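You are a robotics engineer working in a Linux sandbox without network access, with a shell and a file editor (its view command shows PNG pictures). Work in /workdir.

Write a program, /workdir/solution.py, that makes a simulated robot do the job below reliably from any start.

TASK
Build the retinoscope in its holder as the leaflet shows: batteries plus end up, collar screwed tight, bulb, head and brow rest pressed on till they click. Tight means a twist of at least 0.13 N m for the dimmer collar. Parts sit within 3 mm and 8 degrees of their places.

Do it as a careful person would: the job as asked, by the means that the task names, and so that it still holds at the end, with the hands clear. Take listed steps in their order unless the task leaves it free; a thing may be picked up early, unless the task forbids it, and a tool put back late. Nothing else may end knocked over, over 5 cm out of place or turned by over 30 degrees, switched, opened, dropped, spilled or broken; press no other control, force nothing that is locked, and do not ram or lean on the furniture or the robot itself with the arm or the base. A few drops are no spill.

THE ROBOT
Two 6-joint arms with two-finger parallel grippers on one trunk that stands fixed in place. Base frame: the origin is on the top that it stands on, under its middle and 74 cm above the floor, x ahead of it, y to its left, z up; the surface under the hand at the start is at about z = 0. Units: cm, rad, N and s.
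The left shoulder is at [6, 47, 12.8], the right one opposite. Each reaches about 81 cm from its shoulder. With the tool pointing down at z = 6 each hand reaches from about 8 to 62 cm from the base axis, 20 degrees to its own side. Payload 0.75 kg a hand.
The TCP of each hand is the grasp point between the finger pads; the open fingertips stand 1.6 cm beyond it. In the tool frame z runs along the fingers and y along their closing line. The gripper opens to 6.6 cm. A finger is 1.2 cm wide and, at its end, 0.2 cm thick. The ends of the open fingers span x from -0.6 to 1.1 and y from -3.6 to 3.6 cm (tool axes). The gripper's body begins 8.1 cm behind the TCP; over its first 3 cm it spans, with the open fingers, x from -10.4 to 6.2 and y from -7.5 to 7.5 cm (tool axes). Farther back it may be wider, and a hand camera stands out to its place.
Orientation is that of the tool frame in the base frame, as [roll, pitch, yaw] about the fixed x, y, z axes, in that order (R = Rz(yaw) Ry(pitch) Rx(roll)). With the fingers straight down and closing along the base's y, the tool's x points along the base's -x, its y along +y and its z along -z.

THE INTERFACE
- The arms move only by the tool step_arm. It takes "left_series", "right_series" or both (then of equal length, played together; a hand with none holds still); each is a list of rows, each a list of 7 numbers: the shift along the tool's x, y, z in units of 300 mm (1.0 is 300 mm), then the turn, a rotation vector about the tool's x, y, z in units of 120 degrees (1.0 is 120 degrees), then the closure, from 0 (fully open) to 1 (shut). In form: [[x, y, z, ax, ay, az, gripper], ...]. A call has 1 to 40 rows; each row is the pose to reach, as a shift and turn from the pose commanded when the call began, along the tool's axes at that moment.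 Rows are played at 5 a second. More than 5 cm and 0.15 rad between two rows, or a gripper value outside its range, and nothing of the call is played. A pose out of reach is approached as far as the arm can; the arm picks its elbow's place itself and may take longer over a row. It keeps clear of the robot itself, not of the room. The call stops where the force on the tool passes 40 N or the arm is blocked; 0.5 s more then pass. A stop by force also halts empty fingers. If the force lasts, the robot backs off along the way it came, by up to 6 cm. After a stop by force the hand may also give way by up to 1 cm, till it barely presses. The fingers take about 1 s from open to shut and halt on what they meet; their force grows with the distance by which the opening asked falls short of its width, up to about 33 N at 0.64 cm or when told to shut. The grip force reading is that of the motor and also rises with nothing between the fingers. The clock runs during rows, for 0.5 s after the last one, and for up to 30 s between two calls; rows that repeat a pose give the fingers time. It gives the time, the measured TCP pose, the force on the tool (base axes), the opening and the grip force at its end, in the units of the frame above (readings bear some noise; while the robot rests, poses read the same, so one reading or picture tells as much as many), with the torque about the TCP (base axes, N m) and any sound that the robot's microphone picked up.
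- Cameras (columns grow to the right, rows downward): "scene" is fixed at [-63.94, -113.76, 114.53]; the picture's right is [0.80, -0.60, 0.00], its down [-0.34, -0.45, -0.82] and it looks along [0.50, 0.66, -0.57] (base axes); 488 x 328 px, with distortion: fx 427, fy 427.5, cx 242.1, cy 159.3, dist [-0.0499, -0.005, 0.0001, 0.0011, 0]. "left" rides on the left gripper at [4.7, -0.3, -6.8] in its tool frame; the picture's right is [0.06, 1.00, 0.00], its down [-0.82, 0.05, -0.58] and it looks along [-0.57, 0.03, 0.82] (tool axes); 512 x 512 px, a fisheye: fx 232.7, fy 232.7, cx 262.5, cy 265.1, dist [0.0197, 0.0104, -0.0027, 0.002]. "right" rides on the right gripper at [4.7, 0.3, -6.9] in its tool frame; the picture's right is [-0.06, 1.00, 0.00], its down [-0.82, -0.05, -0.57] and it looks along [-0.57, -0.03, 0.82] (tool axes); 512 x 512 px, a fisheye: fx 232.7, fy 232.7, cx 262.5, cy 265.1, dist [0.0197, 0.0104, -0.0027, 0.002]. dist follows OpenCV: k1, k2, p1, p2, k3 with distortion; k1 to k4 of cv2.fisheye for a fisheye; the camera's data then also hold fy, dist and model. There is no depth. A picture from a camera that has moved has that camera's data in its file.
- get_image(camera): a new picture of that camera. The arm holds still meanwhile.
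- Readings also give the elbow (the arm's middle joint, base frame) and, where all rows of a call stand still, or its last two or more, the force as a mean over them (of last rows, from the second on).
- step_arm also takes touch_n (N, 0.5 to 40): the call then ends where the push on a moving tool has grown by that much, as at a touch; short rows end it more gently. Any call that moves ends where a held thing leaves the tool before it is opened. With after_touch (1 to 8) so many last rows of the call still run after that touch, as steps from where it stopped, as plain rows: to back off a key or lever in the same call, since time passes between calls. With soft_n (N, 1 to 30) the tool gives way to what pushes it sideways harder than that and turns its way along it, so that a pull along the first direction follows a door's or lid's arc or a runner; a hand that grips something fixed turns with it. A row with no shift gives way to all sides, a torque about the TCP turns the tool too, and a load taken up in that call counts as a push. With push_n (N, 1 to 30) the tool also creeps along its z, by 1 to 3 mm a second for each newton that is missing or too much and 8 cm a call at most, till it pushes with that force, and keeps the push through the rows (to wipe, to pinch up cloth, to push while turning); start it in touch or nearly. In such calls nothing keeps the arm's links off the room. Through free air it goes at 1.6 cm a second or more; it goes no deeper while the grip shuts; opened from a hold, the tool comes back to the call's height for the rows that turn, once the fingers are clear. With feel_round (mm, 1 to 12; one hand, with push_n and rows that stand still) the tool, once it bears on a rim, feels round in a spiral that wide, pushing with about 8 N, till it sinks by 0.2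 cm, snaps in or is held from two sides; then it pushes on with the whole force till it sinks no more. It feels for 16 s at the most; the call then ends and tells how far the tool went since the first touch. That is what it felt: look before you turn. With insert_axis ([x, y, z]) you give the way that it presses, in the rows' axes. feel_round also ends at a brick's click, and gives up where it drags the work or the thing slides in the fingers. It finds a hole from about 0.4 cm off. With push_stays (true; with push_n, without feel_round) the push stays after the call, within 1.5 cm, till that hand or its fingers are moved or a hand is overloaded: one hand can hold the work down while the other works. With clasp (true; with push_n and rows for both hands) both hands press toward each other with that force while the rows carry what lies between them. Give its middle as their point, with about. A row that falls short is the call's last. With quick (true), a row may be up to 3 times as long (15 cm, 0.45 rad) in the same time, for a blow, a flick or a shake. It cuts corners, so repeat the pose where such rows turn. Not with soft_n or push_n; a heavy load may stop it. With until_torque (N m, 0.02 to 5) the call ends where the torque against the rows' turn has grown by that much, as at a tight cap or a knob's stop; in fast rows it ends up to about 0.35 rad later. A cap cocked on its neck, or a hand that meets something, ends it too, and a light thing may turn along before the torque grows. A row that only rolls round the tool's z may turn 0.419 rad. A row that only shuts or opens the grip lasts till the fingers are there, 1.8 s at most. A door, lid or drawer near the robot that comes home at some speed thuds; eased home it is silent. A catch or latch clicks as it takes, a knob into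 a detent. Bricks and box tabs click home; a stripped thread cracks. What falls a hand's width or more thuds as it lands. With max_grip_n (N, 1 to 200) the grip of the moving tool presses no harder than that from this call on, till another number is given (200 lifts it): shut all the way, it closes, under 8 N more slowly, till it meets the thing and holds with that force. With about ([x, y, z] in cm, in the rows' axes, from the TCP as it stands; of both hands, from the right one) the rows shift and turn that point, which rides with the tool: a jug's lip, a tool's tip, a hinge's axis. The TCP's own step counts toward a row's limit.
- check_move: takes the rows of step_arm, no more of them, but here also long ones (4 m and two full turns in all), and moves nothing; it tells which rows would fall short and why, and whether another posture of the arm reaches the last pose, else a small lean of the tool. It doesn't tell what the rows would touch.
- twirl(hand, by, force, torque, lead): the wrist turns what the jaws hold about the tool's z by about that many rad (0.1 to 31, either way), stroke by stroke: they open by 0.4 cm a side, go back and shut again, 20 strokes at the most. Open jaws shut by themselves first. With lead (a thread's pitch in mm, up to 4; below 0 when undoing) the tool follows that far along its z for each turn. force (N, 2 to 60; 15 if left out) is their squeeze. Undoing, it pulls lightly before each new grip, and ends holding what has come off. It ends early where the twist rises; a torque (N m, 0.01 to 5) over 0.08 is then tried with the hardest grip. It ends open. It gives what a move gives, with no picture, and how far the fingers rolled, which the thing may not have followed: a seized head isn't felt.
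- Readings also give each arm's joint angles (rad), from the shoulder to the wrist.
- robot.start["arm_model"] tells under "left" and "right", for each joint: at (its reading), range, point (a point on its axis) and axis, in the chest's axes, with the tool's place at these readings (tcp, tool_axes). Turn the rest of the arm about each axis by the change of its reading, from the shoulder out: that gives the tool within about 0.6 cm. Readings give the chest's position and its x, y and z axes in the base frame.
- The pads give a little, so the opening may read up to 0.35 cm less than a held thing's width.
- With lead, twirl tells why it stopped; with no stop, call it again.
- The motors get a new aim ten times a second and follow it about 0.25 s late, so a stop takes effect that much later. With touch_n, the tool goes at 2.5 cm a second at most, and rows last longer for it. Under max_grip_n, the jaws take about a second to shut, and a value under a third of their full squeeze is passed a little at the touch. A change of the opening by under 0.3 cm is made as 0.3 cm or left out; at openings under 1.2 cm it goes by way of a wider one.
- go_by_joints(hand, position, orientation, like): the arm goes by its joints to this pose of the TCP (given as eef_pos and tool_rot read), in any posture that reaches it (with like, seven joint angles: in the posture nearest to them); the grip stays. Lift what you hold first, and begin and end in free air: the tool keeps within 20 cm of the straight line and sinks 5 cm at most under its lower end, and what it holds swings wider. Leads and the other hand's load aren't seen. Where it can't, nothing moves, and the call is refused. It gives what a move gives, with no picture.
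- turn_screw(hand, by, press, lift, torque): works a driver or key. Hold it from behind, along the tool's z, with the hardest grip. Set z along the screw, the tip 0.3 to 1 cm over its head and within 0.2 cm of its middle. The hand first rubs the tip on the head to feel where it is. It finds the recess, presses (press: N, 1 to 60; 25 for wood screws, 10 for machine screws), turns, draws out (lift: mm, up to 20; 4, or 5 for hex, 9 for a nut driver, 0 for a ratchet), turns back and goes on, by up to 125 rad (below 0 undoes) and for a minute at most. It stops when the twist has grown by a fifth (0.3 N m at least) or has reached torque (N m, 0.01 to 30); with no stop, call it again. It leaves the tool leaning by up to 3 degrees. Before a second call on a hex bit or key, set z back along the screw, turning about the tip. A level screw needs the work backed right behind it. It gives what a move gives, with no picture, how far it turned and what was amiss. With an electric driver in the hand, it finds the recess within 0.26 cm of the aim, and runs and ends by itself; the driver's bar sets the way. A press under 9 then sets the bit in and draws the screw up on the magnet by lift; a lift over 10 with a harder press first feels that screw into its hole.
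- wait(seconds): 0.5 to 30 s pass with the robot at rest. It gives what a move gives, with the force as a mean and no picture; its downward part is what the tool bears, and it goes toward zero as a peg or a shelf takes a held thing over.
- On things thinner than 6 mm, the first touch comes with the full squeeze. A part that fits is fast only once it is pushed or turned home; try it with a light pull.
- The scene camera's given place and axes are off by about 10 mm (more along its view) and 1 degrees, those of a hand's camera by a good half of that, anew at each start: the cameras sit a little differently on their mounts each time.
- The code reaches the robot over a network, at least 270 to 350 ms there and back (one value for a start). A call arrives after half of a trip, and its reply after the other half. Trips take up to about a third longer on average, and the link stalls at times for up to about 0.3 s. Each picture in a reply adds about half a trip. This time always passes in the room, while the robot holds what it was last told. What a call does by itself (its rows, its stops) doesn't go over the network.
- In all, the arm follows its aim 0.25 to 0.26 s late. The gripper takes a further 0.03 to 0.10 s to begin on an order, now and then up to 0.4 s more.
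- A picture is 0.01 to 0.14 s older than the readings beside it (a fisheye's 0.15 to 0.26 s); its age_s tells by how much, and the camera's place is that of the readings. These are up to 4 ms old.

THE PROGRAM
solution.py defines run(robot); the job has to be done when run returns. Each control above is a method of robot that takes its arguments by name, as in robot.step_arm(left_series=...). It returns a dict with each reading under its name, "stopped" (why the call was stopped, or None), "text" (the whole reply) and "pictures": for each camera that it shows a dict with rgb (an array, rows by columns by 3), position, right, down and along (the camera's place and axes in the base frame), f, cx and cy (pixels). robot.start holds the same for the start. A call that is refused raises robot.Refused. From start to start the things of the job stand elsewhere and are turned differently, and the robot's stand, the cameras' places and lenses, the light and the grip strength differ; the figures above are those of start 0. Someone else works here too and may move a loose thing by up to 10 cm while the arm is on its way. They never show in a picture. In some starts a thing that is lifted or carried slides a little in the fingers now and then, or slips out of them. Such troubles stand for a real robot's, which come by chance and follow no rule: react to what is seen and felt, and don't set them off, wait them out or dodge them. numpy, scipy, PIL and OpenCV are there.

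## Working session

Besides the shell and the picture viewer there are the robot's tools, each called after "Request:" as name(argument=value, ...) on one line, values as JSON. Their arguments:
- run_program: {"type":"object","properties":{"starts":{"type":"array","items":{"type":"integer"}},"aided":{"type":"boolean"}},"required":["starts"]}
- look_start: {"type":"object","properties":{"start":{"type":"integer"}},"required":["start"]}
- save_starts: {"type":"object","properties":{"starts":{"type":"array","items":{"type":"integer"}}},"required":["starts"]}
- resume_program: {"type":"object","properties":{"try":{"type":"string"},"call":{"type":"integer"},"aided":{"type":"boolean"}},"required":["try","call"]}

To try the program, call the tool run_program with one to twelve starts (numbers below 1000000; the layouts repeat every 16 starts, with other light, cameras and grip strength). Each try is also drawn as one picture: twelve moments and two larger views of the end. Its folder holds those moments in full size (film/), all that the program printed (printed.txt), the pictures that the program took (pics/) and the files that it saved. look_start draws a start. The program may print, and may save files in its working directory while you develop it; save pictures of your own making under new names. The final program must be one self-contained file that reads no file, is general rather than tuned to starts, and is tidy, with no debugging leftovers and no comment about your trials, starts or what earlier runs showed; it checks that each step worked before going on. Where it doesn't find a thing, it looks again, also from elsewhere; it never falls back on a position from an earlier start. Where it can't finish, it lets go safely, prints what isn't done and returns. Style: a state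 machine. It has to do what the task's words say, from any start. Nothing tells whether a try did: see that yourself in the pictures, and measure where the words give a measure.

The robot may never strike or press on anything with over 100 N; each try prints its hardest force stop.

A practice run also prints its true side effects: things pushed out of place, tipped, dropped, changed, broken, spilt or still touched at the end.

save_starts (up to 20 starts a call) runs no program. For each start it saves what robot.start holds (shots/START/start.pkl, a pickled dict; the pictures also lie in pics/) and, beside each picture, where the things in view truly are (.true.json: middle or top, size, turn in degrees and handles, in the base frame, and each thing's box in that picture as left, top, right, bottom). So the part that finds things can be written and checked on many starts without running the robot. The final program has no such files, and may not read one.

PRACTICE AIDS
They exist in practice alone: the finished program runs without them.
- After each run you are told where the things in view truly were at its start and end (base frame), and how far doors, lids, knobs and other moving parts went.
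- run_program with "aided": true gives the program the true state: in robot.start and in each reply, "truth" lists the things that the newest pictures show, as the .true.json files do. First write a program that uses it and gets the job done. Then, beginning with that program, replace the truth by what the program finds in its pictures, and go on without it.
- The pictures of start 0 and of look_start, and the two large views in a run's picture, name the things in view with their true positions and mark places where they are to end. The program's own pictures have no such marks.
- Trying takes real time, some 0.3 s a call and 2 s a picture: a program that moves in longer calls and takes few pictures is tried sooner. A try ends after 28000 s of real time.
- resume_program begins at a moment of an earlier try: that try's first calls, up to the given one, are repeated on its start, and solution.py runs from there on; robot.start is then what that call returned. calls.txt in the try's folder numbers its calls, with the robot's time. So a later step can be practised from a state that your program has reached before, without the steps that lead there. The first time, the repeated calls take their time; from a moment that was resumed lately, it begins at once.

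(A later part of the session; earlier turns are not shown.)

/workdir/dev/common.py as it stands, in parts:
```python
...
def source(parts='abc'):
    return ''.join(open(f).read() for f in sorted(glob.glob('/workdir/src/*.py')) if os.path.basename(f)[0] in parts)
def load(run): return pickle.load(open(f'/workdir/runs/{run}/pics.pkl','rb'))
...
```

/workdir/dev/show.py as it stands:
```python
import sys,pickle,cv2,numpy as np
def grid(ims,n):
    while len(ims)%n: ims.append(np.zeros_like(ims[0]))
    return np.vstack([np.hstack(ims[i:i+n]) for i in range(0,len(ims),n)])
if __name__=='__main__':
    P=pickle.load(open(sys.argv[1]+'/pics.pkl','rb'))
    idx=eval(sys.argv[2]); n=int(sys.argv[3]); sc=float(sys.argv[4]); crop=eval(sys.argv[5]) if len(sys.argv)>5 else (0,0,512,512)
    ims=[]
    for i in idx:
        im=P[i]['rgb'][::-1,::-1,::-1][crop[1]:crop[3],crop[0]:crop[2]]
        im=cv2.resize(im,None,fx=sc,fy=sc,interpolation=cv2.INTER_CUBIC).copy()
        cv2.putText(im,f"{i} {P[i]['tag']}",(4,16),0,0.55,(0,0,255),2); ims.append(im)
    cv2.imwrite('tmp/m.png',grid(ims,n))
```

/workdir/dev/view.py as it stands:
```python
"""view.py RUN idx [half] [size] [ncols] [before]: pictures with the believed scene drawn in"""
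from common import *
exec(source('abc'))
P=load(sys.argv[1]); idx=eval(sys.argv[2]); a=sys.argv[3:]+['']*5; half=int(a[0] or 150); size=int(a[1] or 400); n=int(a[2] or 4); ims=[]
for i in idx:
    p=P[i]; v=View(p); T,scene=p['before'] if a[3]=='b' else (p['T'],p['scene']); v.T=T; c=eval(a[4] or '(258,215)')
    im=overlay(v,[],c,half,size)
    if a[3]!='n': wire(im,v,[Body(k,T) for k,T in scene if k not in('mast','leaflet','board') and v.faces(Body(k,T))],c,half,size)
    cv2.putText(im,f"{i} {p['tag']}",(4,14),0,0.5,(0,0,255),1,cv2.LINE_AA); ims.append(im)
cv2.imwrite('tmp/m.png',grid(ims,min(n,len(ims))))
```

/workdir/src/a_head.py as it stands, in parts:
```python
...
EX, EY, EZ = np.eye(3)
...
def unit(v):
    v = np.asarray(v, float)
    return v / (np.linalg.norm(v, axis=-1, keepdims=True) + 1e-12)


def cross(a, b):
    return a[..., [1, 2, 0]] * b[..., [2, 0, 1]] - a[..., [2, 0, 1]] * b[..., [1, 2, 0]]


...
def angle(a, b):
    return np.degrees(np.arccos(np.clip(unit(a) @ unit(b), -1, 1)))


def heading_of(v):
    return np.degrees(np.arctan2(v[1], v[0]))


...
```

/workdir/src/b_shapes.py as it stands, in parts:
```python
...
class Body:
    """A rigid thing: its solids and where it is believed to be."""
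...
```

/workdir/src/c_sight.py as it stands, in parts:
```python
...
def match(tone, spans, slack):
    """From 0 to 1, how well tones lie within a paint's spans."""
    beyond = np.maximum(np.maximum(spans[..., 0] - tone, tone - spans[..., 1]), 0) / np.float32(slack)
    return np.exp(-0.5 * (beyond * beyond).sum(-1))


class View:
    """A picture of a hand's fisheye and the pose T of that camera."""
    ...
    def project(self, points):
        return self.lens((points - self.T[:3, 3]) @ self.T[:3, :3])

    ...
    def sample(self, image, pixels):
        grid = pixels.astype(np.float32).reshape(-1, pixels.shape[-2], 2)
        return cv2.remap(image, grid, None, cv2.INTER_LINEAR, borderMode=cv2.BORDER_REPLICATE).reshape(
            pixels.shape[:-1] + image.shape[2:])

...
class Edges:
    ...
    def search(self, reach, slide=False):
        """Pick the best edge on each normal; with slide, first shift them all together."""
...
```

Request:
run_program(starts=[2,3,4,5,6,7,8], aided=true)

```text
start 2: the program ran to its end; ended at 151 s after 56 calls; force stops 0; side effects: none; picture: runs/022_start2/film.png
truly, at the start (base frame, cm): handle holder middle [20.8, 8.4, 1.7], turned 75.0 degrees; retinoscope handle middle [19.8, -10.2, 6.2], turned -93.0 degrees; battery middle [7.7, -15.1, 3.3], turned 25.0 degrees; battery middle [13.3, -21.9, 3.3], turned -53.0 degrees; focusing sleeve middle [14.0, -12.2, 2.3], turned 133.0 degrees; dimmer collar middle [19.5, -16.2, 2.3], turned -93.0 degrees; retinoscope bulb middle [7.8, -9.6, 2.5], turned -93.0 degrees; retinoscope head middle [19.6, -24.4, 2.0], turned 108.0 degrees; brow rest middle [6.7, -23.5, 1.5], turned -1.0 degrees; orange t-shirt middle [30.2, 48.7, 2.8], its own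 corners (two of the hem, then the upper outer ends) [[23.9, 50.5, 0.2], [26.7, 41.8, 0.2], [29.8, 39.1, 0.1], [25.8, 56.9, 0.1]], the middle of its top edge [40.1, 46.6, 0.2], 20% lying open
truly, at the end (base frame, cm): handle holder middle [20.8, 8.4, 1.7], turned 75.0 degrees; retinoscope handle middle [19.8, -10.2, 6.2], turned -93.0 degrees; battery middle [10.4, -20.2, 3.6], turned 18.0 degrees; battery middle [13.3, -21.9, 3.3], turned -53.0 degrees; focusing sleeve middle [14.0, -12.2, 2.3], turned 133.0 degrees; dimmer collar middle [19.5, -16.2, 2.3], turned -93.0 degrees; retinoscope bulb middle [7.8, -9.6, 2.5], turned -93.0 degrees; retinoscope head middle [19.6, -24.4, 2.0], turned 108.0 degrees; brow rest middle [6.7, -23.5, 1.5], turned -1.0 degrees; retinoscope board middle [13.5, -15.9, 1.4], turned -93.0 degrees; orange t-shirt middle [30.2, 48.7, 2.8], its own corners (two of the hem, then the upper outer ends) [[23.9, 50.5, 0.2], [26.7, 41.8, 0.2], [29.8, 39.1, 0.1], [25.8, 56.9, 0.1]], the middle of its top edge [40.1, 46.6, 0.2], 20% lying open; retinoscope leaflet middle [55.3, 1.8, 13.3], turned -90.0 degrees

start 3: the program ran to its end; ended at 166 s after 58 calls; force stops 0; side effects: none; picture: runs/022_start3/film.png
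truly, at the start (base frame, cm): handle holder middle [15.2, 1.3, 1.7], turned -160.0 degrees; retinoscope handle middle [18.5, -13.0, 6.2], turned -90.0 degrees; battery middle [5.6, -19.3, 3.3], turned 145.0 degrees; battery middle [12.6, -25.1, 3.3], turned -50.0 degrees; focusing sleeve middle [12.5, -19.1, 2.3], turned 90.0 degrees; dimmer collar middle [18.5, -19.0, 2.3], turned -90.0 degrees; retinoscope bulb middle [10.6, -15.7, 1.4], turned -134.0 degrees; retinoscope head middle [18.6, -25.0, 4.2], turned -90.0 degrees; brow rest middle [6.6, -24.6, 1.8], turned -90.0 degrees; retinoscope leaflet middle [54.1, -5.3, 13.3], turned -86.0 degrees; retinoscope board middle [12.5, -19.1, 1.4], turned -90.0 degrees
truly, at the end (base frame, cm): handle holder middle [15.2, 1.3, 1.7], turned -160.0 degrees; retinoscope handle middle [18.5, -13.0, 6.2], turned -90.0 degrees; battery middle [6.7, -16.2, 3.3], turned 145.0 degrees; battery middle [12.6, -25.1, 3.3], turned -50.0 degrees; focusing sleeve middle [12.5, -19.1, 2.3], turned 90.0 degrees; dimmer collar middle [18.5, -19.0, 2.3], turned -90.0 degrees; retinoscope bulb middle [10.6, -15.7, 1.4], turned -134.0 degrees; retinoscope head middle [18.6, -25.0, 4.2], turned -90.0 degrees; brow rest middle [6.6, -24.6, 1.8], turned -90.0 degrees; retinoscope board middle [12.5, -19.1, 1.4], turned -90.0 degrees; orange t-shirt middle [30.2, 43.7, 2.8], its own corners (two of the hem, then the upper outer ends) [[23.9, 45.5, 0.2], [26.7, 36.8, 0.2], [29.8, 34.1, 0.1], [25.8, 51.9, 0.1]], the middle of its top edge [40.1, 41.6, 0.2], 20% lying open

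start 4: the program ran to its end; ended at 155 s after 56 calls; force stops 0; side effects: none; picture: runs/022_start4/film.png
truly, at the start (base frame, cm): handle holder middle [17.7, 6.6, 1.7], turned -44.0 degrees; retinoscope handle middle [20.2, -8.7, 6.2], turned -90.0 degrees; battery middle [0.5, -22.2, 1.3], turned -89.0 degrees; battery middle [14.8, -23.6, 3.3], turned 79.0 degrees; focusing sleeve middle [14.2, -8.7, 2.3], turned -90.0 degrees; dimmer collar middle [20.2, -14.7, 2.3], turned -90.0 degrees; retinoscope bulb middle [8.2, -8.7, 2.5], turned -90.0 degrees; retinoscope head middle [13.5, -15.9, 4.3], turned -180.0 degrees; brow rest middle [5.3, -15.0, 1.5], turned -114.0 degrees; orange t-shirt middle [30.2, 48.7, 2.8], its own corners (two of the hem, then the upper outer ends) [[23.9, 50.5, 0.2], [26.8, 41.8, 0.2], [29.8, 39.1, 0.1], [25.8, 56.9, 0.1]], the middle of its top edge [40.2, 46.6, 0.2], 20% lying open; retinoscope board middle [14.2, -14.7, 1.4], turned -90.0 degrees
truly, at the end (base frame, cm): handle holder middle [17.7, 6.6, 1.7], turned -44.0 degrees; retinoscope handle middle [20.2, -8.7, 6.2], turned -90.0 degrees; battery middle [0.5, -22.2, 1.3], turned -89.0 degrees; battery middle [14.8, -23.6, 3.3], turned 79.0 degrees; focusing sleeve middle [14.2, -8.7, 2.3], turned -90.0 degrees; dimmer collar middle [20.2, -14.7, 2.3], turned -90.0 degrees; retinoscope bulb middle [8.2, -8.7, 2.5], turned -90.0 degrees; retinoscope head middle [13.5, -15.9, 4.3], turned -180.0 degrees; brow rest middle [5.3, -15.0, 1.5], turned -114.0 degrees; retinoscope board middle [14.2, -14.7, 1.4], turned -90.0 degrees; orange t-shirt middle [30.2, 48.7, 2.8], its own corners (two of the hem, then the upper outer ends) [[23.9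, 50.5, 0.2], [26.8, 41.8, 0.2], [29.8, 39.1, 0.1], [25.8, 56.9, 0.1]], the middle of its top edge [40.2, 46.6, 0.2], 20% lying open; retinoscope leaflet middle [50.0, 4.9, 13.3], turned -69.0 degrees

start 5: the program ran to its end; ended at 150 s after 56 calls; force stops 0; side effects: none; picture: runs/022_start5/film.png
truly, at the start (base frame, cm): handle holder middle [19.0, 6.8, 1.7], turned 119.0 degrees; retinoscope handle middle [20.2, -8.7, 6.2], turned -90.0 degrees; battery middle [14.2, -14.7, 3.3], turned -90.0 degrees; battery middle [7.5, -13.9, 3.3], turned 73.0 degrees; focusing sleeve middle [14.2, -8.7, 2.3], turned -90.0 degrees; dimmer collar middle [20.2, -14.7, 2.3], turned -90.0 degrees; retinoscope bulb middle [9.4, -9.8, 1.4], turned 105.0 degrees; retinoscope head middle [3.8, -21.9, 1.8], turned -48.0 degrees; brow rest middle [14.5, -21.3, 1.7], turned 13.0 degrees; retinoscope leaflet middle [52.2, -3.5, 13.3], turned -108.0 degrees; retinoscope board middle [14.2, -14.7, 1.4], turned -90.0 degrees
truly, at the end (base frame, cm): handle holder middle [19.0, 6.8, 1.7], turned 119.0 degrees; retinoscope handle middle [20.2, -8.7, 6.2], turned -90.0 degrees; battery middle [14.2, -14.7, 3.3], turned -90.0 degrees; battery middle [7.5, -13.9, 3.3], turned 73.0 degrees; focusing sleeve middle [14.2, -8.7, 2.3], turned -90.0 degrees; dimmer collar middle [20.2, -14.7, 2.3], turned -90.0 degrees; retinoscope bulb middle [9.4, -9.8, 1.4], turned 105.0 degrees; retinoscope head middle [3.8, -21.9, 1.8], turned -48.0 degrees; brow rest middle [14.5, -21.3, 1.7], turned 13.0 degrees; retinoscope board middle [14.2, -14.7, 1.4], turned -90.0 degrees; orange t-shirt middle [30.2, 48.7, 2.8], its own corners (two of the hem, then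 the upper outer ends) [[23.9, 50.5, 0.2], [26.8, 41.8, 0.2], [29.8, 39.1, 0.1], [25.8, 56.9, 0.1]], the middle of its top edge [40.2, 46.6, 0.2], 20% lying open; retinoscope leaflet middle [52.2, -3.5, 13.3], turned -108.0 degrees

start 6: the program ran to its end; ended at 155 s after 57 calls; force stops 0; side effects: none; picture: runs/022_start6/film.png
truly, at the start (base frame, cm): handle holder middle [21.4, 11.2, 1.7], turned -103.0 degrees; retinoscope handle middle [30.1, -6.8, 1.6], turned 84.0 degrees; battery middle [11.3, -14.2, 3.3], turned -177.0 degrees; battery middle [14.2, -20.7, 3.3], turned -50.0 degrees; focusing sleeve middle [14.2, -8.7, 2.3], turned -90.0 degrees; dimmer collar middle [20.2, -14.7, 2.3], turned -90.0 degrees; retinoscope bulb middle [5.3, -11.9, 1.4], turned 48.0 degrees; retinoscope head middle [20.2, -20.7, 4.2], turned -90.0 degrees; brow rest middle [8.2, -20.2, 1.8], turned -90.0 degrees; retinoscope leaflet middle [52.3, 6.7, 13.3], turned -105.0 degrees; retinoscope board middle [14.2, -14.7, 1.4], turned -90.0 degrees
truly, at the end (base frame, cm): handle holder middle [21.4, 11.2, 1.7], turned -103.0 degrees; retinoscope handle middle [33.4, -1.6, 1.6], turned -94.0 degrees; battery middle [11.3, -14.2, 3.3], turned -177.0 degrees; battery middle [14.2, -20.7, 3.3], turned -50.0 degrees; focusing sleeve middle [14.2, -8.7, 2.3], turned -90.0 degrees; dimmer collar middle [20.2, -14.7, 2.3], turned -90.0 degrees; retinoscope bulb middle [5.3, -11.9, 1.4], turned 48.0 degrees; retinoscope head middle [20.2, -20.7, 4.2], turned -90.0 degrees; brow rest middle [8.2, -20.2, 1.8], turned -90.0 degrees; retinoscope board middle [14.2, -14.7, 1.4], turned -90.0 degrees; orange t-shirt middle [30.2, 48.7, 2.8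], its own corners (two of the hem, then the upper outer ends) [[23.9, 50.5, 0.2], [26.8, 41.8, 0.2], [29.8, 39.1, 0.1], [25.8, 56.9, 0.1]], the middle of its top edge [40.2, 46.6, 0.2], 20% lying open; retinoscope leaflet middle [52.3, 6.7, 13.3], turned -105.0 degrees

start 7: the program ran to its end; ended at 158 s after 58 calls; force stops 0; side effects: none; picture: runs/022_start7/film.png
truly, at the start (base frame, cm): handle holder middle [21.5, 7.9, 1.7], turned 23.0 degrees; retinoscope handle middle [20.6, -0.3, 2.5], turned -177.0 degrees; battery middle [7.1, -15.8, 3.3], turned 16.0 degrees; battery middle [15.2, -21.5, 3.3], turned -51.0 degrees; focusing sleeve middle [2.9, -21.2, 1.3], turned -83.0 degrees; dimmer collar middle [21.3, -15.6, 2.3], turned -91.0 degrees; retinoscope bulb middle [14.5, -11.2, 1.4], turned 44.0 degrees; retinoscope head middle [21.2, -21.6, 4.2], turned -91.0 degrees; brow rest middle [12.8, -15.6, 1.5], turned -73.0 degrees; orange t-shirt middle [30.2, 48.7, 2.8], its own corners (two of the hem, then the upper outer ends) [[23.9, 50.5, 0.2], [26.8, 41.8, 0.2], [29.8, 39.1, 0.1], [25.8, 56.9, 0.1]], the middle of its top edge [40.2, 46.6, 0.2], 20% lying open; retinoscope board middle [15.3, -15.5, 1.4], turned -91.0 degrees; retinoscope leaflet middle [53.3, -5.5, 13.3], turned -74.0 degrees
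truly, at the end (base frame, cm): handle holder middle [21.5, 7.9, 1.7], turned 23.0 degrees; retinoscope handle middle [20.6, -0.3, 2.5], turned -177.0 degrees; battery middle [7.1, -15.8, 3.3], turned 16.0 degrees; battery middle [15.2, -21.5, 3.3], turned -51.0 degrees; focusing sleeve middle [2.9, -21.2, 1.3], turned -83.0 degrees; dimmer collar middle [21.3, -15.6, 2.3], turned -91.0 degrees; retinoscope bulb middle [14.5, -11.2, 1.4], turned 44.0 degrees; retinoscope head middle [21.2, -21.6, 4.2], turned -91.0 degrees; brow rest middle [12.8, -15.6, 1.5], turned -73.0 degrees; retinoscope board middle [15.3, -15.5, 1.4], turned -91.0 degrees; orange t-shirt middle [30.2, 48.7, 2.8], its own corners (two of the hem, then the upper outer ends) [[23.9, 50.5, 0.2], [26.8, 41.8, 0.2], [29.8, 39.1, 0.1], [25.8, 56.9, 0.1]], the middle of its top edge [40.2, 46.6, 0.2], 20% lying open; retinoscope leaflet middle [53.3, -5.5, 13.3], turned -74.0 degrees

start 8: the program ran to its end; ended at 153 s after 56 calls; force stops 0; side effects: none; picture: runs/022_start8/film.png
truly, at the start (base frame, cm): handle holder middle [21.6, 6.7, 1.7], turned -109.0 degrees; retinoscope handle middle [28.8, -0.5, 1.6], turned 156.0 degrees; battery middle [4.8, -23.4, 3.3], turned -180.0 degrees; battery middle [12.1, -28.3, 1.3], turned -180.0 degrees; focusing sleeve middle [11.3, -8.0, 2.3], turned -11.0 degrees; dimmer collar middle [16.2, -10.9, 2.3], turned 87.0 degrees; retinoscope bulb middle [5.9, -15.1, 1.4], turned -23.0 degrees; retinoscope head middle [17.9, -20.7, 2.0], turned 165.0 degrees; brow rest middle [9.5, -16.2, 1.5], turned 72.0 degrees; orange t-shirt middle [30.2, 48.7, 2.8], its own corners (two of the hem, then the upper outer ends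) [[23.9, 50.5, 0.2], [26.7, 41.8, 0.2], [29.8, 39.1, 0.1], [25.8, 56.9, 0.1]], the middle of its top edge [40.1, 46.6, 0.2], 20% lying open
truly, at the end (base frame, cm): handle holder middle [21.6, 6.7, 1.7], turned -109.0 degrees; retinoscope handle middle [28.8, -0.5, 1.6], turned 156.0 degrees; battery middle [4.8, -23.4, 3.3], turned -180.0 degrees; battery middle [12.1, -28.3, 1.3], turned -180.0 degrees; focusing sleeve middle [11.3, -8.0, 2.3], turned -11.0 degrees; dimmer collar middle [16.2, -10.9, 2.3], turned 87.0 degrees; retinoscope bulb middle [5.9, -15.1, 1.4], turned -23.0 degrees; retinoscope head middle [17.9, -20.7, 2.0], turned 165.0 degrees; brow rest middle [9.5, -16.2, 1.5], turned 72.0 degrees; retinoscope board middle [14.2, -14.7, 1.4], turned -90.0 degrees; orange t-shirt middle [30.2, 48.7, 2.8], its own corners (two of the hem, then the upper outer ends) [[23.9, 50.5, 0.2], [26.7, 41.8, 0.2], [29.8, 39.1, 0.1], [25.8, 56.9, 0.1]], the middle of its top edge [40.1, 46.6, 0.2], 20% lying open; retinoscope leaflet middle [51.9, -0.3, 13.3], turned -83.0 degrees
```

Request:
run_program(starts=[9,10,11,12,13,14,15], aided=true)

```text
start 9: the program ran to its end; ended at 150 s after 56 calls; force stops 0; side effects: none; picture: runs/023_start9/film.png
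truly, at the start (base frame, cm): handle holder middle [20.1, 12.7, 1.7], turned 51.0 degrees; retinoscope handle middle [20.2, -8.7, 6.2], turned -90.0 degrees; battery middle [14.2, -14.7, 3.3], turned -90.0 degrees; battery middle [7.1, -13.2, 3.3], turned -113.0 degrees; focusing sleeve middle [14.2, -8.7, 2.3], turned -90.0 degrees; dimmer collar middle [3.8, -20.8, 2.0], turned -176.0 degrees; retinoscope bulb middle [8.2, -8.7, 2.5], turned -90.0 degrees; retinoscope head middle [10.6, -19.8, 2.0], turned -177.0 degrees; brow rest middle [20.1, -25.8, 0.9], turned -1.0 degrees; retinoscope leaflet middle [55.4, -6.3, 13.3], turned -75.0 degrees; retinoscope board middle [14.2, -14.7, 1.4], turned -90.0 degrees
truly, at the end (base frame, cm): handle holder middle [20.1, 12.7, 1.7], turned 51.0 degrees; retinoscope handle middle [20.2, -8.7, 6.2], turned -90.0 degrees; battery middle [14.2, -14.7, 3.3], turned -90.0 degrees; battery middle [7.1, -13.2, 3.3], turned -113.0 degrees; focusing sleeve middle [14.2, -8.7, 2.3], turned -90.0 degrees; dimmer collar middle [3.8, -20.8, 2.0], turned -176.0 degrees; retinoscope bulb middle [8.2, -8.7, 2.5], turned -90.0 degrees; retinoscope head middle [10.6, -19.8, 2.0], turned -177.0 degrees; brow rest middle [20.1, -25.8, 0.9], turned -1.0 degrees; retinoscope board middle [14.2, -14.7, 1.4], turned -90.0 degrees; orange t-shirt middle [30.2, 48.7, 2.8], its own corners (two of the hem, then the upper outer ends) [[23.9, 50.5, 0.2], [26.8, 41.8, 0.2], [29.8, 39.1, 0.1], [25.8, 56.9, 0.1]], the middle of its top edge [40.2, 46.6, 0.2], 20% lying open; retinoscope leaflet middle [55.4, -6.3, 13.3], turned -75.0 degrees

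start 10: the program ran to its end; ended at 148 s after 56 calls; force stops 0; side effects: none; picture: runs/023_start10/film.png
truly, at the start (base frame, cm): handle holder middle [20.8, 4.0, 1.7], turned -95.0 degrees; retinoscope handle middle [19.6, -8.6, 6.2], turned -90.0 degrees; battery middle [5.6, -12.2, 3.3], turned 159.0 degrees; battery middle [13.6, -20.6, 3.3], turned -50.0 degrees; focusing sleeve middle [13.6, -8.6, 2.3], turned -90.0 degrees; dimmer collar middle [19.6, -14.6, 2.3], turned -90.0 degrees; retinoscope head middle [19.6, -20.6, 4.2], turned -90.0 degrees; brow rest middle [5.4, -23.2, 1.5], turned -163.0 degrees; orange t-shirt middle [30.2, 48.7, 2.8], its own corners (two of the hem, then the upper outer ends) [[23.9, 50.5, 0.2], [26.8, 41.8, 0.2], [29.8, 39.1, 0.1], [25.8, 56.9, 0.1]], the middle of its top edge [40.2, 46.6, 0.2], 20% lying open; retinoscope leaflet middle [50.5, 6.2, 13.3], turned -108.0 degrees
truly, at the end (base frame, cm): handle holder middle [20.8, 4.0, 1.7], turned -95.0 degrees; retinoscope handle middle [19.6, -8.6, 6.2], turned -90.0 degrees; battery middle [5.6, -12.2, 3.3], turned 159.0 degrees; battery middle [13.6, -20.6, 3.3], turned -50.0 degrees; focusing sleeve middle [13.6, -8.6, 2.3], turned -90.0 degrees; dimmer collar middle [19.6, -14.6, 2.3], turned -90.0 degrees; retinoscope bulb middle [9.7, -9.6, 1.4], turned 23.0 degrees; retinoscope head middle [19.6, -20.6, 4.2], turned -90.0 degrees; brow rest middle [5.4, -23.2, 1.5], turned -163.0 degrees; retinoscope board middle [13.6, -14.6, 1.4], turned -90.0 degrees; orange t-shirt middle [30.2, 48.7, 2.8], its own corners (two of the hem, then the upper outer ends) [[23.9, 50.5, 0.2], [26.8, 41.8, 0.2], [29.8, 39.1, 0.1], [25.8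, 56.9, 0.1]], the middle of its top edge [40.2, 46.6, 0.2], 20% lying open; retinoscope leaflet middle [50.5, 6.2, 13.3], turned -108.0 degrees

start 11: the program ran to its end; ended at 151 s after 56 calls; force stops 0; side effects: none; picture: runs/023_start11/film.png
truly, at the start (base frame, cm): handle holder middle [21.7, 9.3, 1.7], turned -60.0 degrees; retinoscope handle middle [21.4, -7.9, 6.2], turned -92.0 degrees; battery middle [19.8, -13.1, 3.3], turned -98.0 degrees; battery middle [1.7, -20.2, 1.3], turned 89.0 degrees; focusing sleeve middle [15.4, -7.8, 2.3], turned -92.0 degrees; dimmer collar middle [8.8, -12.6, 2.3], turned 66.0 degrees; retinoscope bulb middle [14.6, -15.9, 1.4], turned 81.0 degrees; retinoscope head middle [21.1, -19.9, 4.2], turned -92.0 degrees; brow rest middle [12.7, -23.6, 1.4], turned 31.0 degrees; retinoscope leaflet middle [52.8, -2.5, 13.3], turned -81.0 degrees; retinoscope board middle [15.3, -13.8, 1.4], turned -92.0 degrees
truly, at the end (base frame, cm): handle holder middle [21.7, 9.3, 1.7], turned -60.0 degrees; retinoscope handle middle [21.4, -7.9, 6.2], turned -92.0 degrees; battery middle [19.8, -13.1, 3.3], turned -98.0 degrees; battery middle [1.7, -20.2, 1.3], turned 89.0 degrees; focusing sleeve middle [15.4, -7.8, 2.3], turned -92.0 degrees; dimmer collar middle [8.8, -12.6, 2.3], turned 66.0 degrees; retinoscope bulb middle [14.6, -15.9, 1.4], turned 81.0 degrees; retinoscope head middle [21.1, -19.9, 4.2], turned -92.0 degrees; brow rest middle [12.7, -23.6, 1.4], turned 31.0 degrees; retinoscope board middle [15.3, -13.8, 1.4], turned -92.0 degrees; orange t-shirt middle [30.2, 48.7, 2.8], its own corners (two of the hem, then the upper outer ends) [[23.9, 50.5, 0.2], [26.8, 41.8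, 0.2], [29.8, 39.1, 0.1], [25.8, 56.9, 0.1]], the middle of its top edge [40.2, 46.6, 0.2], 20% lying open; retinoscope leaflet middle [52.8, -2.5, 13.3], turned -81.0 degrees

start 12: the program ran to its end; ended at 162 s after 58 calls; force stops 0; side effects: none; picture: runs/023_start12/film.png
truly, at the start (base frame, cm): handle holder middle [15.7, -2.5, 1.7], turned 42.0 degrees; retinoscope handle middle [7.5, -23.2, 6.2], turned 37.0 degrees; battery middle [12.9, -23.6, 3.3], turned -86.0 degrees; battery middle [10.3, -30.3, 3.3], turned -167.0 degrees; focusing sleeve middle [12.5, -17.6, 2.3], turned -86.0 degrees; dimmer collar middle [18.9, -23.1, 2.3], turned -86.0 degrees; retinoscope bulb middle [16.2, -19.0, 1.5], turned -141.0 degrees; retinoscope head middle [19.3, -29.1, 4.2], turned -86.0 degrees; brow rest middle [5.5, -31.2, 1.5], turned -90.0 degrees; orange t-shirt middle [30.2, 38.7, 2.8], its own corners (two of the hem, then the upper outer ends) [[23.9, 40.5, 0.2], [26.8, 31.8, 0.2], [29.8, 29.1, 0.1], [25.8, 46.9, 0.1]], the middle of its top edge [40.2, 36.6, 0.2], 20% lying open
truly, at the end (base frame, cm): handle holder middle [15.7, -2.5, 1.7], turned 42.0 degrees; retinoscope handle middle [7.5, -23.2, 6.2], turned 37.0 degrees; battery middle [12.9, -23.6, 3.3], turned -86.0 degrees; battery middle [10.3, -30.3, 3.3], turned -167.0 degrees; focusing sleeve middle [12.5, -17.6, 2.3], turned -86.0 degrees; dimmer collar middle [18.9, -23.1, 2.3], turned -86.0 degrees; retinoscope bulb middle [16.2, -19.0, 1.5], turned -141.0 degrees; retinoscope head middle [19.3, -29.1, 4.2], turned -86.0 degrees; brow rest middle [5.5, -31.2, 1.5], turned -90.0 degrees; retinoscope board middle [12.9, -23.6, 1.4], turned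 -86.0 degrees; orange t-shirt middle [30.2, 38.7, 2.8], its own corners (two of the hem, then the upper outer ends) [[23.9, 40.5, 0.2], [26.8, 31.8, 0.2], [29.8, 29.1, 0.1], [25.8, 46.9, 0.1]], the middle of its top edge [40.2, 36.6, 0.2], 20% lying open

start 13: the program ran to its end; ended at 153 s after 56 calls; force stops 0; side effects: none; picture: runs/023_start13/film.png
truly, at the start (base frame, cm): handle holder middle [19.2, 5.6, 1.7], turned 48.0 degrees; retinoscope handle middle [20.2, -8.7, 6.2], turned -90.0 degrees; battery middle [14.2, -14.7, 3.3], turned -90.0 degrees; battery middle [9.3, -11.3, 3.3], turned 27.0 degrees; focusing sleeve middle [14.2, -8.7, 2.3], turned -90.0 degrees; dimmer collar middle [20.2, -14.7, 2.3], turned -90.0 degrees; retinoscope bulb middle [10.5, -24.0, 1.4], turned 82.0 degrees; retinoscope head middle [3.1, -23.3, 1.2], turned 13.0 degrees; brow rest middle [8.2, -16.9, 1.5], turned 176.0 degrees; orange t-shirt middle [30.2, 48.7, 2.8], its own corners (two of the hem, then the upper outer ends) [[23.9, 50.5, 0.2], [26.7, 41.8, 0.2], [29.8, 39.1, 0.1], [25.8, 56.9, 0.1]], the middle of its top edge [40.1, 46.6, 0.2], 20% lying open; retinoscope board middle [14.2, -14.7, 1.4], turned -90.0 degrees
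truly, at the end (base frame, cm): handle holder middle [19.2, 5.6, 1.7], turned 48.0 degrees; retinoscope handle middle [20.2, -8.7, 6.2], turned -90.0 degrees; battery middle [14.2, -14.7, 3.3], turned -90.0 degrees; battery middle [9.3, -11.3, 3.3], turned 27.0 degrees; focusing sleeve middle [14.2, -8.7, 2.3], turned -90.0 degrees; dimmer collar middle [20.2, -14.7, 2.3], turned -90.0 degrees; retinoscope bulb middle [10.5, -24.0, 1.4], turned 82.0 degrees; retinoscope head middle [3.1, -23.3, 1.2], turned 13.0 degrees; brow rest middle [8.2, -16.9, 1.5], turned 176.0 degrees; retinoscope board middle [14.2, -14.7, 1.4], turned -90.0 degrees; orange t-shirt middle [30.2, 48.7, 2.8], its own corners (two of the hem, then the upper outer ends) [[23.9, 50.5, 0.2], [26.7, 41.8, 0.2], [29.8, 39.1, 0.1], [25.8, 56.9, 0.1]], the middle of its top edge [40.1, 46.6, 0.2], 20% lying open; retinoscope leaflet middle [48.3, 0.4, 13.3], turned -76.0 degrees

start 14: the program ran to its end; ended at 159 s after 56 calls; force stops 0; side effects: none; picture: runs/023_start14/film.png
truly, at the start (base frame, cm): handle holder middle [21.9, 7.7, 1.7], turned 95.0 degrees; retinoscope handle middle [19.9, -7.8, 6.2], turned -88.0 degrees; battery middle [14.1, -14.0, 3.3], turned -88.0 degrees; battery middle [9.3, -10.8, 3.3], turned 138.0 degrees; focusing sleeve middle [13.9, -8.0, 2.3], turned -88.0 degrees; dimmer collar middle [21.5, -13.3, 2.3], turned -92.0 degrees; retinoscope bulb middle [-0.4, -15.2, 0.6], turned 165.0 degrees; retinoscope head middle [20.3, -19.8, 4.2], turned -88.0 degrees; brow rest middle [8.3, -19.7, 1.8], turned -88.0 degrees; orange t-shirt middle [30.2, 48.7, 2.8], its own corners (two of the hem, then the upper outer ends) [[23.9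, 50.5, 0.2], [26.7, 41.8, 0.2], [29.8, 39.1, 0.1], [25.8, 56.9, 0.1]], the middle of its top edge [40.1, 46.6, 0.2], 20% lying open
truly, at the end (base frame, cm): handle holder middle [21.9, 7.7, 1.7], turned 95.0 degrees; retinoscope handle middle [19.9, -7.8, 6.2], turned -88.0 degrees; battery middle [14.1, -14.0, 3.3], turned -88.0 degrees; battery middle [9.3, -10.8, 3.3], turned 138.0 degrees; focusing sleeve middle [13.9, -8.0, 2.3], turned -88.0 degrees; dimmer collar middle [21.5, -13.3, 2.3], turned -92.0 degrees; retinoscope bulb middle [-0.4, -15.2, 0.6], turned 165.0 degrees; retinoscope head middle [20.3, -19.8, 4.2], turned -88.0 degrees; brow rest middle [8.3, -19.7, 1.8], turned -88.0 degrees; retinoscope board middle [14.1, -14.0, 1.4], turned -88.0 degrees; orange t-shirt middle [30.2, 48.7, 2.8], its own corners (two of the hem, then the upper outer ends) [[23.9, 50.5, 0.2], [26.7, 41.8, 0.2], [29.8, 39.1, 0.1], [25.8, 56.9, 0.1]], the middle of its top edge [40.1, 46.6, 0.2], 20% lying open; retinoscope leaflet middle [54.2, 2.7, 13.3], turned -87.0 degrees

start 15: the program ran to its end; ended at 146 s after 56 calls; force stops 0; side effects: none; picture: runs/023_start15/film.png
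truly, at the start (base frame, cm): handle holder middle [18.7, 10.5, 1.7], turned 132.0 degrees; retinoscope handle middle [20.5, -8.5, 6.2], turned -93.0 degrees; battery middle [14.2, -14.2, 3.3], turned -93.0 degrees; battery middle [5.3, -12.9, 3.3], turned -146.0 degrees; focusing sleeve middle [20.5, -22.8, 2.3], turned 98.0 degrees; dimmer collar middle [20.1, -16.6, 2.3], turned -93.0 degrees; retinoscope bulb middle [16.2, -23.9, 1.4], turned -13.0 degrees; retinoscope head middle [10.9, -19.9, 2.0], turned 164.0 degrees; brow rest middle [4.9, -21.5, 1.5], turned 16.0 degrees; orange t-shirt middle [30.2, 48.7, 2.8], its own corners (two of the hem, then the upper outer ends) [[23.9, 50.5, 0.2], [26.7, 41.8, 0.2], [29.8, 39.1, 0.1], [25.8, 56.9, 0.1]], the middle of its top edge [40.1, 46.6, 0.2], 20% lying open
truly, at the end (base frame, cm): handle holder middle [18.7, 10.5, 1.7], turned 132.0 degrees; retinoscope handle middle [20.5, -8.5, 6.2], turned -93.0 degrees; battery middle [14.2, -14.2, 3.3], turned -93.0 degrees; battery middle [5.3, -12.9, 3.3], turned -146.0 degrees; focusing sleeve middle [20.5, -22.8, 2.3], turned 98.0 degrees; dimmer collar middle [20.1, -16.6, 2.3], turned -93.0 degrees; retinoscope bulb middle [16.2, -23.9, 1.4], turned -13.0 degrees; retinoscope head middle [10.9, -19.9, 2.0], turned 164.0 degrees; brow rest middle [4.9, -21.5, 1.5], turned 16.0 degrees; retinoscope board middle [14.2, -14.2, 1.4], turned -93.0 degrees; orange t-shirt middle [30.2, 48.7, 2.8], its own corners (two of the hem, then the upper outer ends) [[23.9, 50.5, 0.2], [26.7, 41.8, 0.2], [29.8, 39.1, 0.1], [25.8, 56.9, 0.1]], the middle of its top edge [40.1, 46.6, 0.2], 20% lying open
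```

```bash
cd /workdir && cat > dev/ev.py <<'E'
"""ev.py RUNGLOB: compact list of doubtful detections in printed.txt"""
import re,sys,glob,numpy as np
for f in sorted(glob.glob('runs/%s/printed.txt'%sys.argv[1]),key=lambda s:int(re.search(r'start(\d+)',s)[1])):
    out=[]
    for l in open(f):
        if 'TROUBLE' in l or 'CRASH' in l or 'Error' in l: out.append(l.strip()[:100])
        m=re.match(r'\s+(seen|found) (\d+) (\S+) (\S+) ([a-z ]+) y(-?\d+) t(\d+) T (\S+) y(-?\d+) t(\d+) err \[(.*)\]',l)
        if m:
            e=np.array(m[11].split(),float); k=m[5]; dy=(int(m[6])-int(m[9])+180)%360-180; t,t0=int(m[7]),int(m[10])
            if k=='handle': dy=(dy+30)%60-30 if t0<20 else 0
            elif k not in('head','brow rest'): dy=0
            dt=min(abs(t-t0),abs(180-t-t0)) if k=='sleeve' else abs(t-t0)
            if np.linalg.norm(e)>0.6 or abs(dy)>6 or dt>5 or float(m[3])<0.25: out.append(f'{m[1][0]}:{k} sh{m[3]} e{np.linalg.norm(e):.1f} dy{dy} t{t}/{t0}')
        elif 'no truth' in l: out.append(l.strip()[:40])
    print(f.split('/')[1],' | '.join(out))
E
python3 dev/ev.py '02[123]_*'; grep -h -E "^(marks|parts)" runs/02[23]_*/printed.txt | cut -c1-170 | head -8
```

```text
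022_start2 s:brow rest sh0.45 e0.1 dy-180 t86/90
022_start3 s:battery sh0.08 e7.9 dy0 t180/0 | s:head sh0.15 e13.2 dy91 t4/0 | s:handle sh0.18 e27.0 dy4 t0/0 | f:head sh0.19 e0.6 dy-113 t0/0 | f:collar sh0.33 e0.6 dy0 t0/0 | f:handle sh0.21 e4.6 dy-30 t93/0 | f:bulb sh0.23 e0.4 dy0 t90/90 | f:brow rest sh0.44 e0.4 dy-180 t3/0
022_start4 s:battery sh0.07 e10.0 dy0 t10/0 | s:head sh0.12 e1.2 dy132 t171/1
022_start5 s:sleeve sh0.53 e0.7 dy0 t0/0 | s:battery sh0.52 e0.7 dy0 t0/0 | s:battery sh0.42 e0.9 dy0 t0/0 | s:head sh0.57 e0.9 dy2 t99/102 | s:collar sh0.36 e0.9 dy0 t0/0 | s:handle sh0.59 e0.8 dy1 t0/0 | s:bulb sh0.42 e0.8 dy0 t90/90 | s:brow rest sh0.46 e0.9 dy-1 t92/0 | f:sleeve sh0.43 e0.7 dy0 t0/0 | f:battery sh0.57 e0.7 dy0 t0/0 | f:battery sh0.48 e0.8 dy0 t0/0 | f:head sh0.49 e0.8 dy2 t101/102 | f:collar sh0.36 e0.8 dy0 t0/0 | f:handle sh0.60 e0.8 dy1 t0/0 | f:bulb sh0.43 e0.7 dy0 t90/90 | f:brow rest sh0.43 e0.8 dy0 t0/0
022_start6 s:battery sh0.44 e0.1 dy0 t180/0 | s:head sh0.54 e0.3 dy-180 t4/0 | s:handle sh0.23 e0.4 dy0 t94/90 | s:brow rest sh0.00 e21.8 dy60 t90/0 | f:handle sh0.18 e20.4 dy0 t0/90 | f:brow rest sh0.14 e24.3 dy90 t0/0
022_start7 s:head sh0.23 e1.0 dy94 t169/0 | s:handle sh0.28 e0.7 dy0 t85/80 | s:brow rest sh0.44 e0.5 dy178 t84/90 | f:head sh0.34 e0.5 dy-9 t0/0 | f:handle sh0.24 e1.6 dy0 t91/80
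022_start8 s:bulb sh0.50 e0.4 dy0 t73/90
023_start9 s:collar sh0.24 e0.7 dy0 t0/20 | s:brow rest sh0.43 e0.4 dy-180 t176/180 | f:collar sh0.30 e0.5 dy0 t12/20 | f:brow rest sh0.43 e0.8 dy179 t88/180
023_start10 s:sleeve sh0.55 e0.7 dy0 t0/0 | s:battery sh0.53 e0.7 dy0 t0/0 | s:battery sh0.41 e0.7 dy0 t2/0 | s:head sh0.52 e0.6 dy1 t0/0 | s:collar sh0.42 e0.7 dy0 t0/0 | s:handle sh0.55 e0.7 dy1 t0/0 | s:bulb sh0.45 e0.7 dy0 t102/90 | s:brow rest sh0.35 e0.8 dy-3 t95/90 | f:sleeve sh0.41 e0.7 dy0 t0/0 | f:battery sh0.59 e0.7 dy0 t0/0 | f:battery sh0.52 e0.6 dy0 t0/0 | f:head sh0.41 e0.6 dy4 t0/0 | f:collar sh0.35 e0.7 dy0 t1/0 | f:handle sh0.57 e0.7 dy1 t0/0 | f:bulb sh0.42 e0.7 dy0 t90/90 | f:brow rest sh0.45 e0.5 dy-180 t92/90
023_start11 s:head sh0.30 e1.3 dy178 t171/0 | s:bulb sh0.47 e0.3 dy0 t79/90 | s:brow rest sh0.50 e0.2 dy-179 t90/109 | f:brow rest sh0.33 e0.3 dy1 t92/109
023_start12 s:bulb sh0.46 e0.5 dy0 t90/97 | s:brow rest sh0.48 e0.6 dy178 t87/90 | f:handle sh0.36 e0.9 dy22 t5/0 | f:brow rest sh0.46 e0.6 dy2 t90/90
023_start13 s:bulb sh0.47 e0.4 dy0 t79/90 | f:brow rest sh0.51 e0.4 dy-179 t90/90
023_start14 s:head sh0.56 e0.3 dy179 t6/0 | s:brow rest sh0.40 e0.7 dy0 t178/0
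023_start15 s:brow rest sh0.35 e0.3 dy-2 t180/90
021_start16 s:handle sh0.25 e0.9 dy0 t96/88
021_start17 s:handle sh0.52 e0.2 dy16 t0/0 | s:brow rest sh0.47 e0.2 dy3 t83/90 | f:handle sh0.53 e0.3 dy-20 t0/0
marks 3s [0.46 0.49] board y-91 t0 T [13.5,-15.9,1.4] y-93 t0 err [-0.15  0.21 -0.  ] holder y76 t0 T [20.8,8.4,1.7] y75 t0 err [-0.55  0.37 -0.02]
parts 6s
marks 2s [0.43 0.45] board y-90 t0 T [12.5,-19.1,1.4] y-90 t0 err [ 0.06 -0.45 -0.  ] holder y-160 t0 T [15.2,1.3,1.7] y-160 t0 err [ 0.19 -0.48 -0.02]
parts 5s
marks 3s [0.44 0.45] board y-89 t0 T [14.2,-14.7,1.4] y-90 t0 err [ 0.2   0.14 -0.  ] holder y-43 t0 T [17.7,6.6,1.7] y-44 t0 err [-0.01  0.22 -0.02]
parts 6s
marks 2s [0.44 0.44] board y-89 t0 T [14.2,-14.7,1.4] y-90 t0 err [ 0.77  0.2  -0.  ] holder y120 t0 T [19.0,6.8,1.7] y119 t0 err [ 0.58  0.23 -0.02]
parts 5s
```

```bash
cd /workdir && export OMP_NUM_THREADS=1 && cut -c1-150 runs/022_start3/printed.txt | head -11; python3 dev/view.py 022_start3 "range(3,8)" 200 400 5 n
```

```text
marks 2s [0.43 0.45] board y-90 t0 T [12.5,-19.1,1.4] y-90 t0 err [ 0.06 -0.45 -0.  ] holder y-160 t0 T [15.2,1.3,1.7] y-160 t0 err [ 0.19 -0.48 -0.02
parts 5s
  seen 53 0.50 0.45 sleeve y0 t0 T [12.5,-19.1,2.3] y90 t0 err [ 0.07 -0.42  0.01]
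  seen 64 0.43 0.55 battery y4 t1 T [5.6,-19.3,3.3] y145 t0 err [ 0.06 -0.41 -0.03]
  seen 12 0.08 0.32 battery y0 t180 T [12.6,-25.1,3.3] y-50 t0 err [ 5.66  5.43 -0.44]
  seen 29 0.15 0.16 head y1 t4 T [18.6,-25.0,4.2] y-90 t0 err [ 0.9  13.18  0.85]
  seen 69 0.47 0.45 collar y-16 t0 T [18.5,-19.0,2.3] y-90 t0 err [ 0.07 -0.53  0.  ]
  seen 1 0.18 0.00 handle y-26 t0 T [18.5,-13.0,6.2] y-90 t0 err [-22.3   15.27  -0.8 ]
  seen 35 0.52 0.56 bulb y48 t90 T [10.6,-15.7,1.4] y-134 t90 err [ 0.11 -0.4  -0.04]
  seen 29 0.42 0.25 brow rest y-90 t0 T [6.6,-24.6,1.8] y-90 t0 err [-0.08 -0.43 -0.11]
  #8 inspect sleeve r t60 arm 0.20/0.2 marks [0.43 0.46]
```

View /workdir/tmp/m.png

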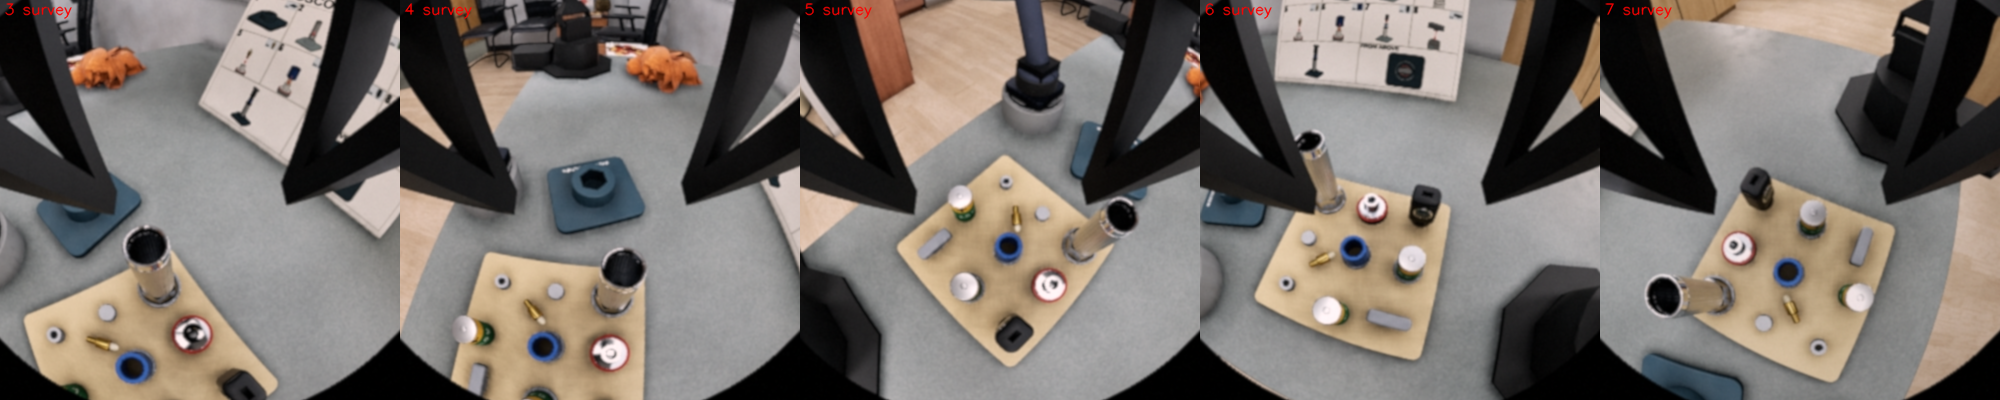

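```bash
cd /workdir && export OMP_NUM_THREADS=1 && cat > dev/zm.py <<'E'
"""zm.py kind halfcm size ncols RUN...: the inspection crops of a kind in several runs"""
from common import *
exec(source('abc'))
kind,half,size,n=sys.argv[1],float(sys.argv[2]),int(sys.argv[3]),int(sys.argv[4]); ims=[]
for run in sys.argv[5:]:
    run=glob.glob('runs/02[123]_start'+run)[0][5:] if run.isdigit() else run
    for i,p in enumerate(load(run)):
        if p['tag']=='inspect '+kind and 'target' in p:
            v=View(p); v.T=p['T']; b=Body(*p['scene'][p['target']]); c=b.centre
            z=c-v.centre; d=np.linalg.norm(z); z/=d; x=unit(np.cross(z,EZ)); y=np.cross(z,x)
            g=np.linspace(-half,half,size); X=c+g[None,:,None]*x+g[:,None,None]*y
            im=v.sample(p['rgb'],v.project(X))[:,:,::-1]; im=(255*(im/255.)**0.75).astype(np.uint8).copy()
            cv2.putText(im,f"{run[9:]}:{i} h{heading_of(z):.0f} d{d:.0f} e{angle(z,-EZ):.0f}",(4,14),0,0.45,(0,0,255),1,cv2.LINE_AA); ims.append(im)
cv2.imwrite('tmp/m.png',grid(ims,min(n,len(ims))))
E
python3 dev/zm.py 'brow rest' 3.2 240 6 3 9 10 13 11 5 2 14 8
```

```text
(no output)
```

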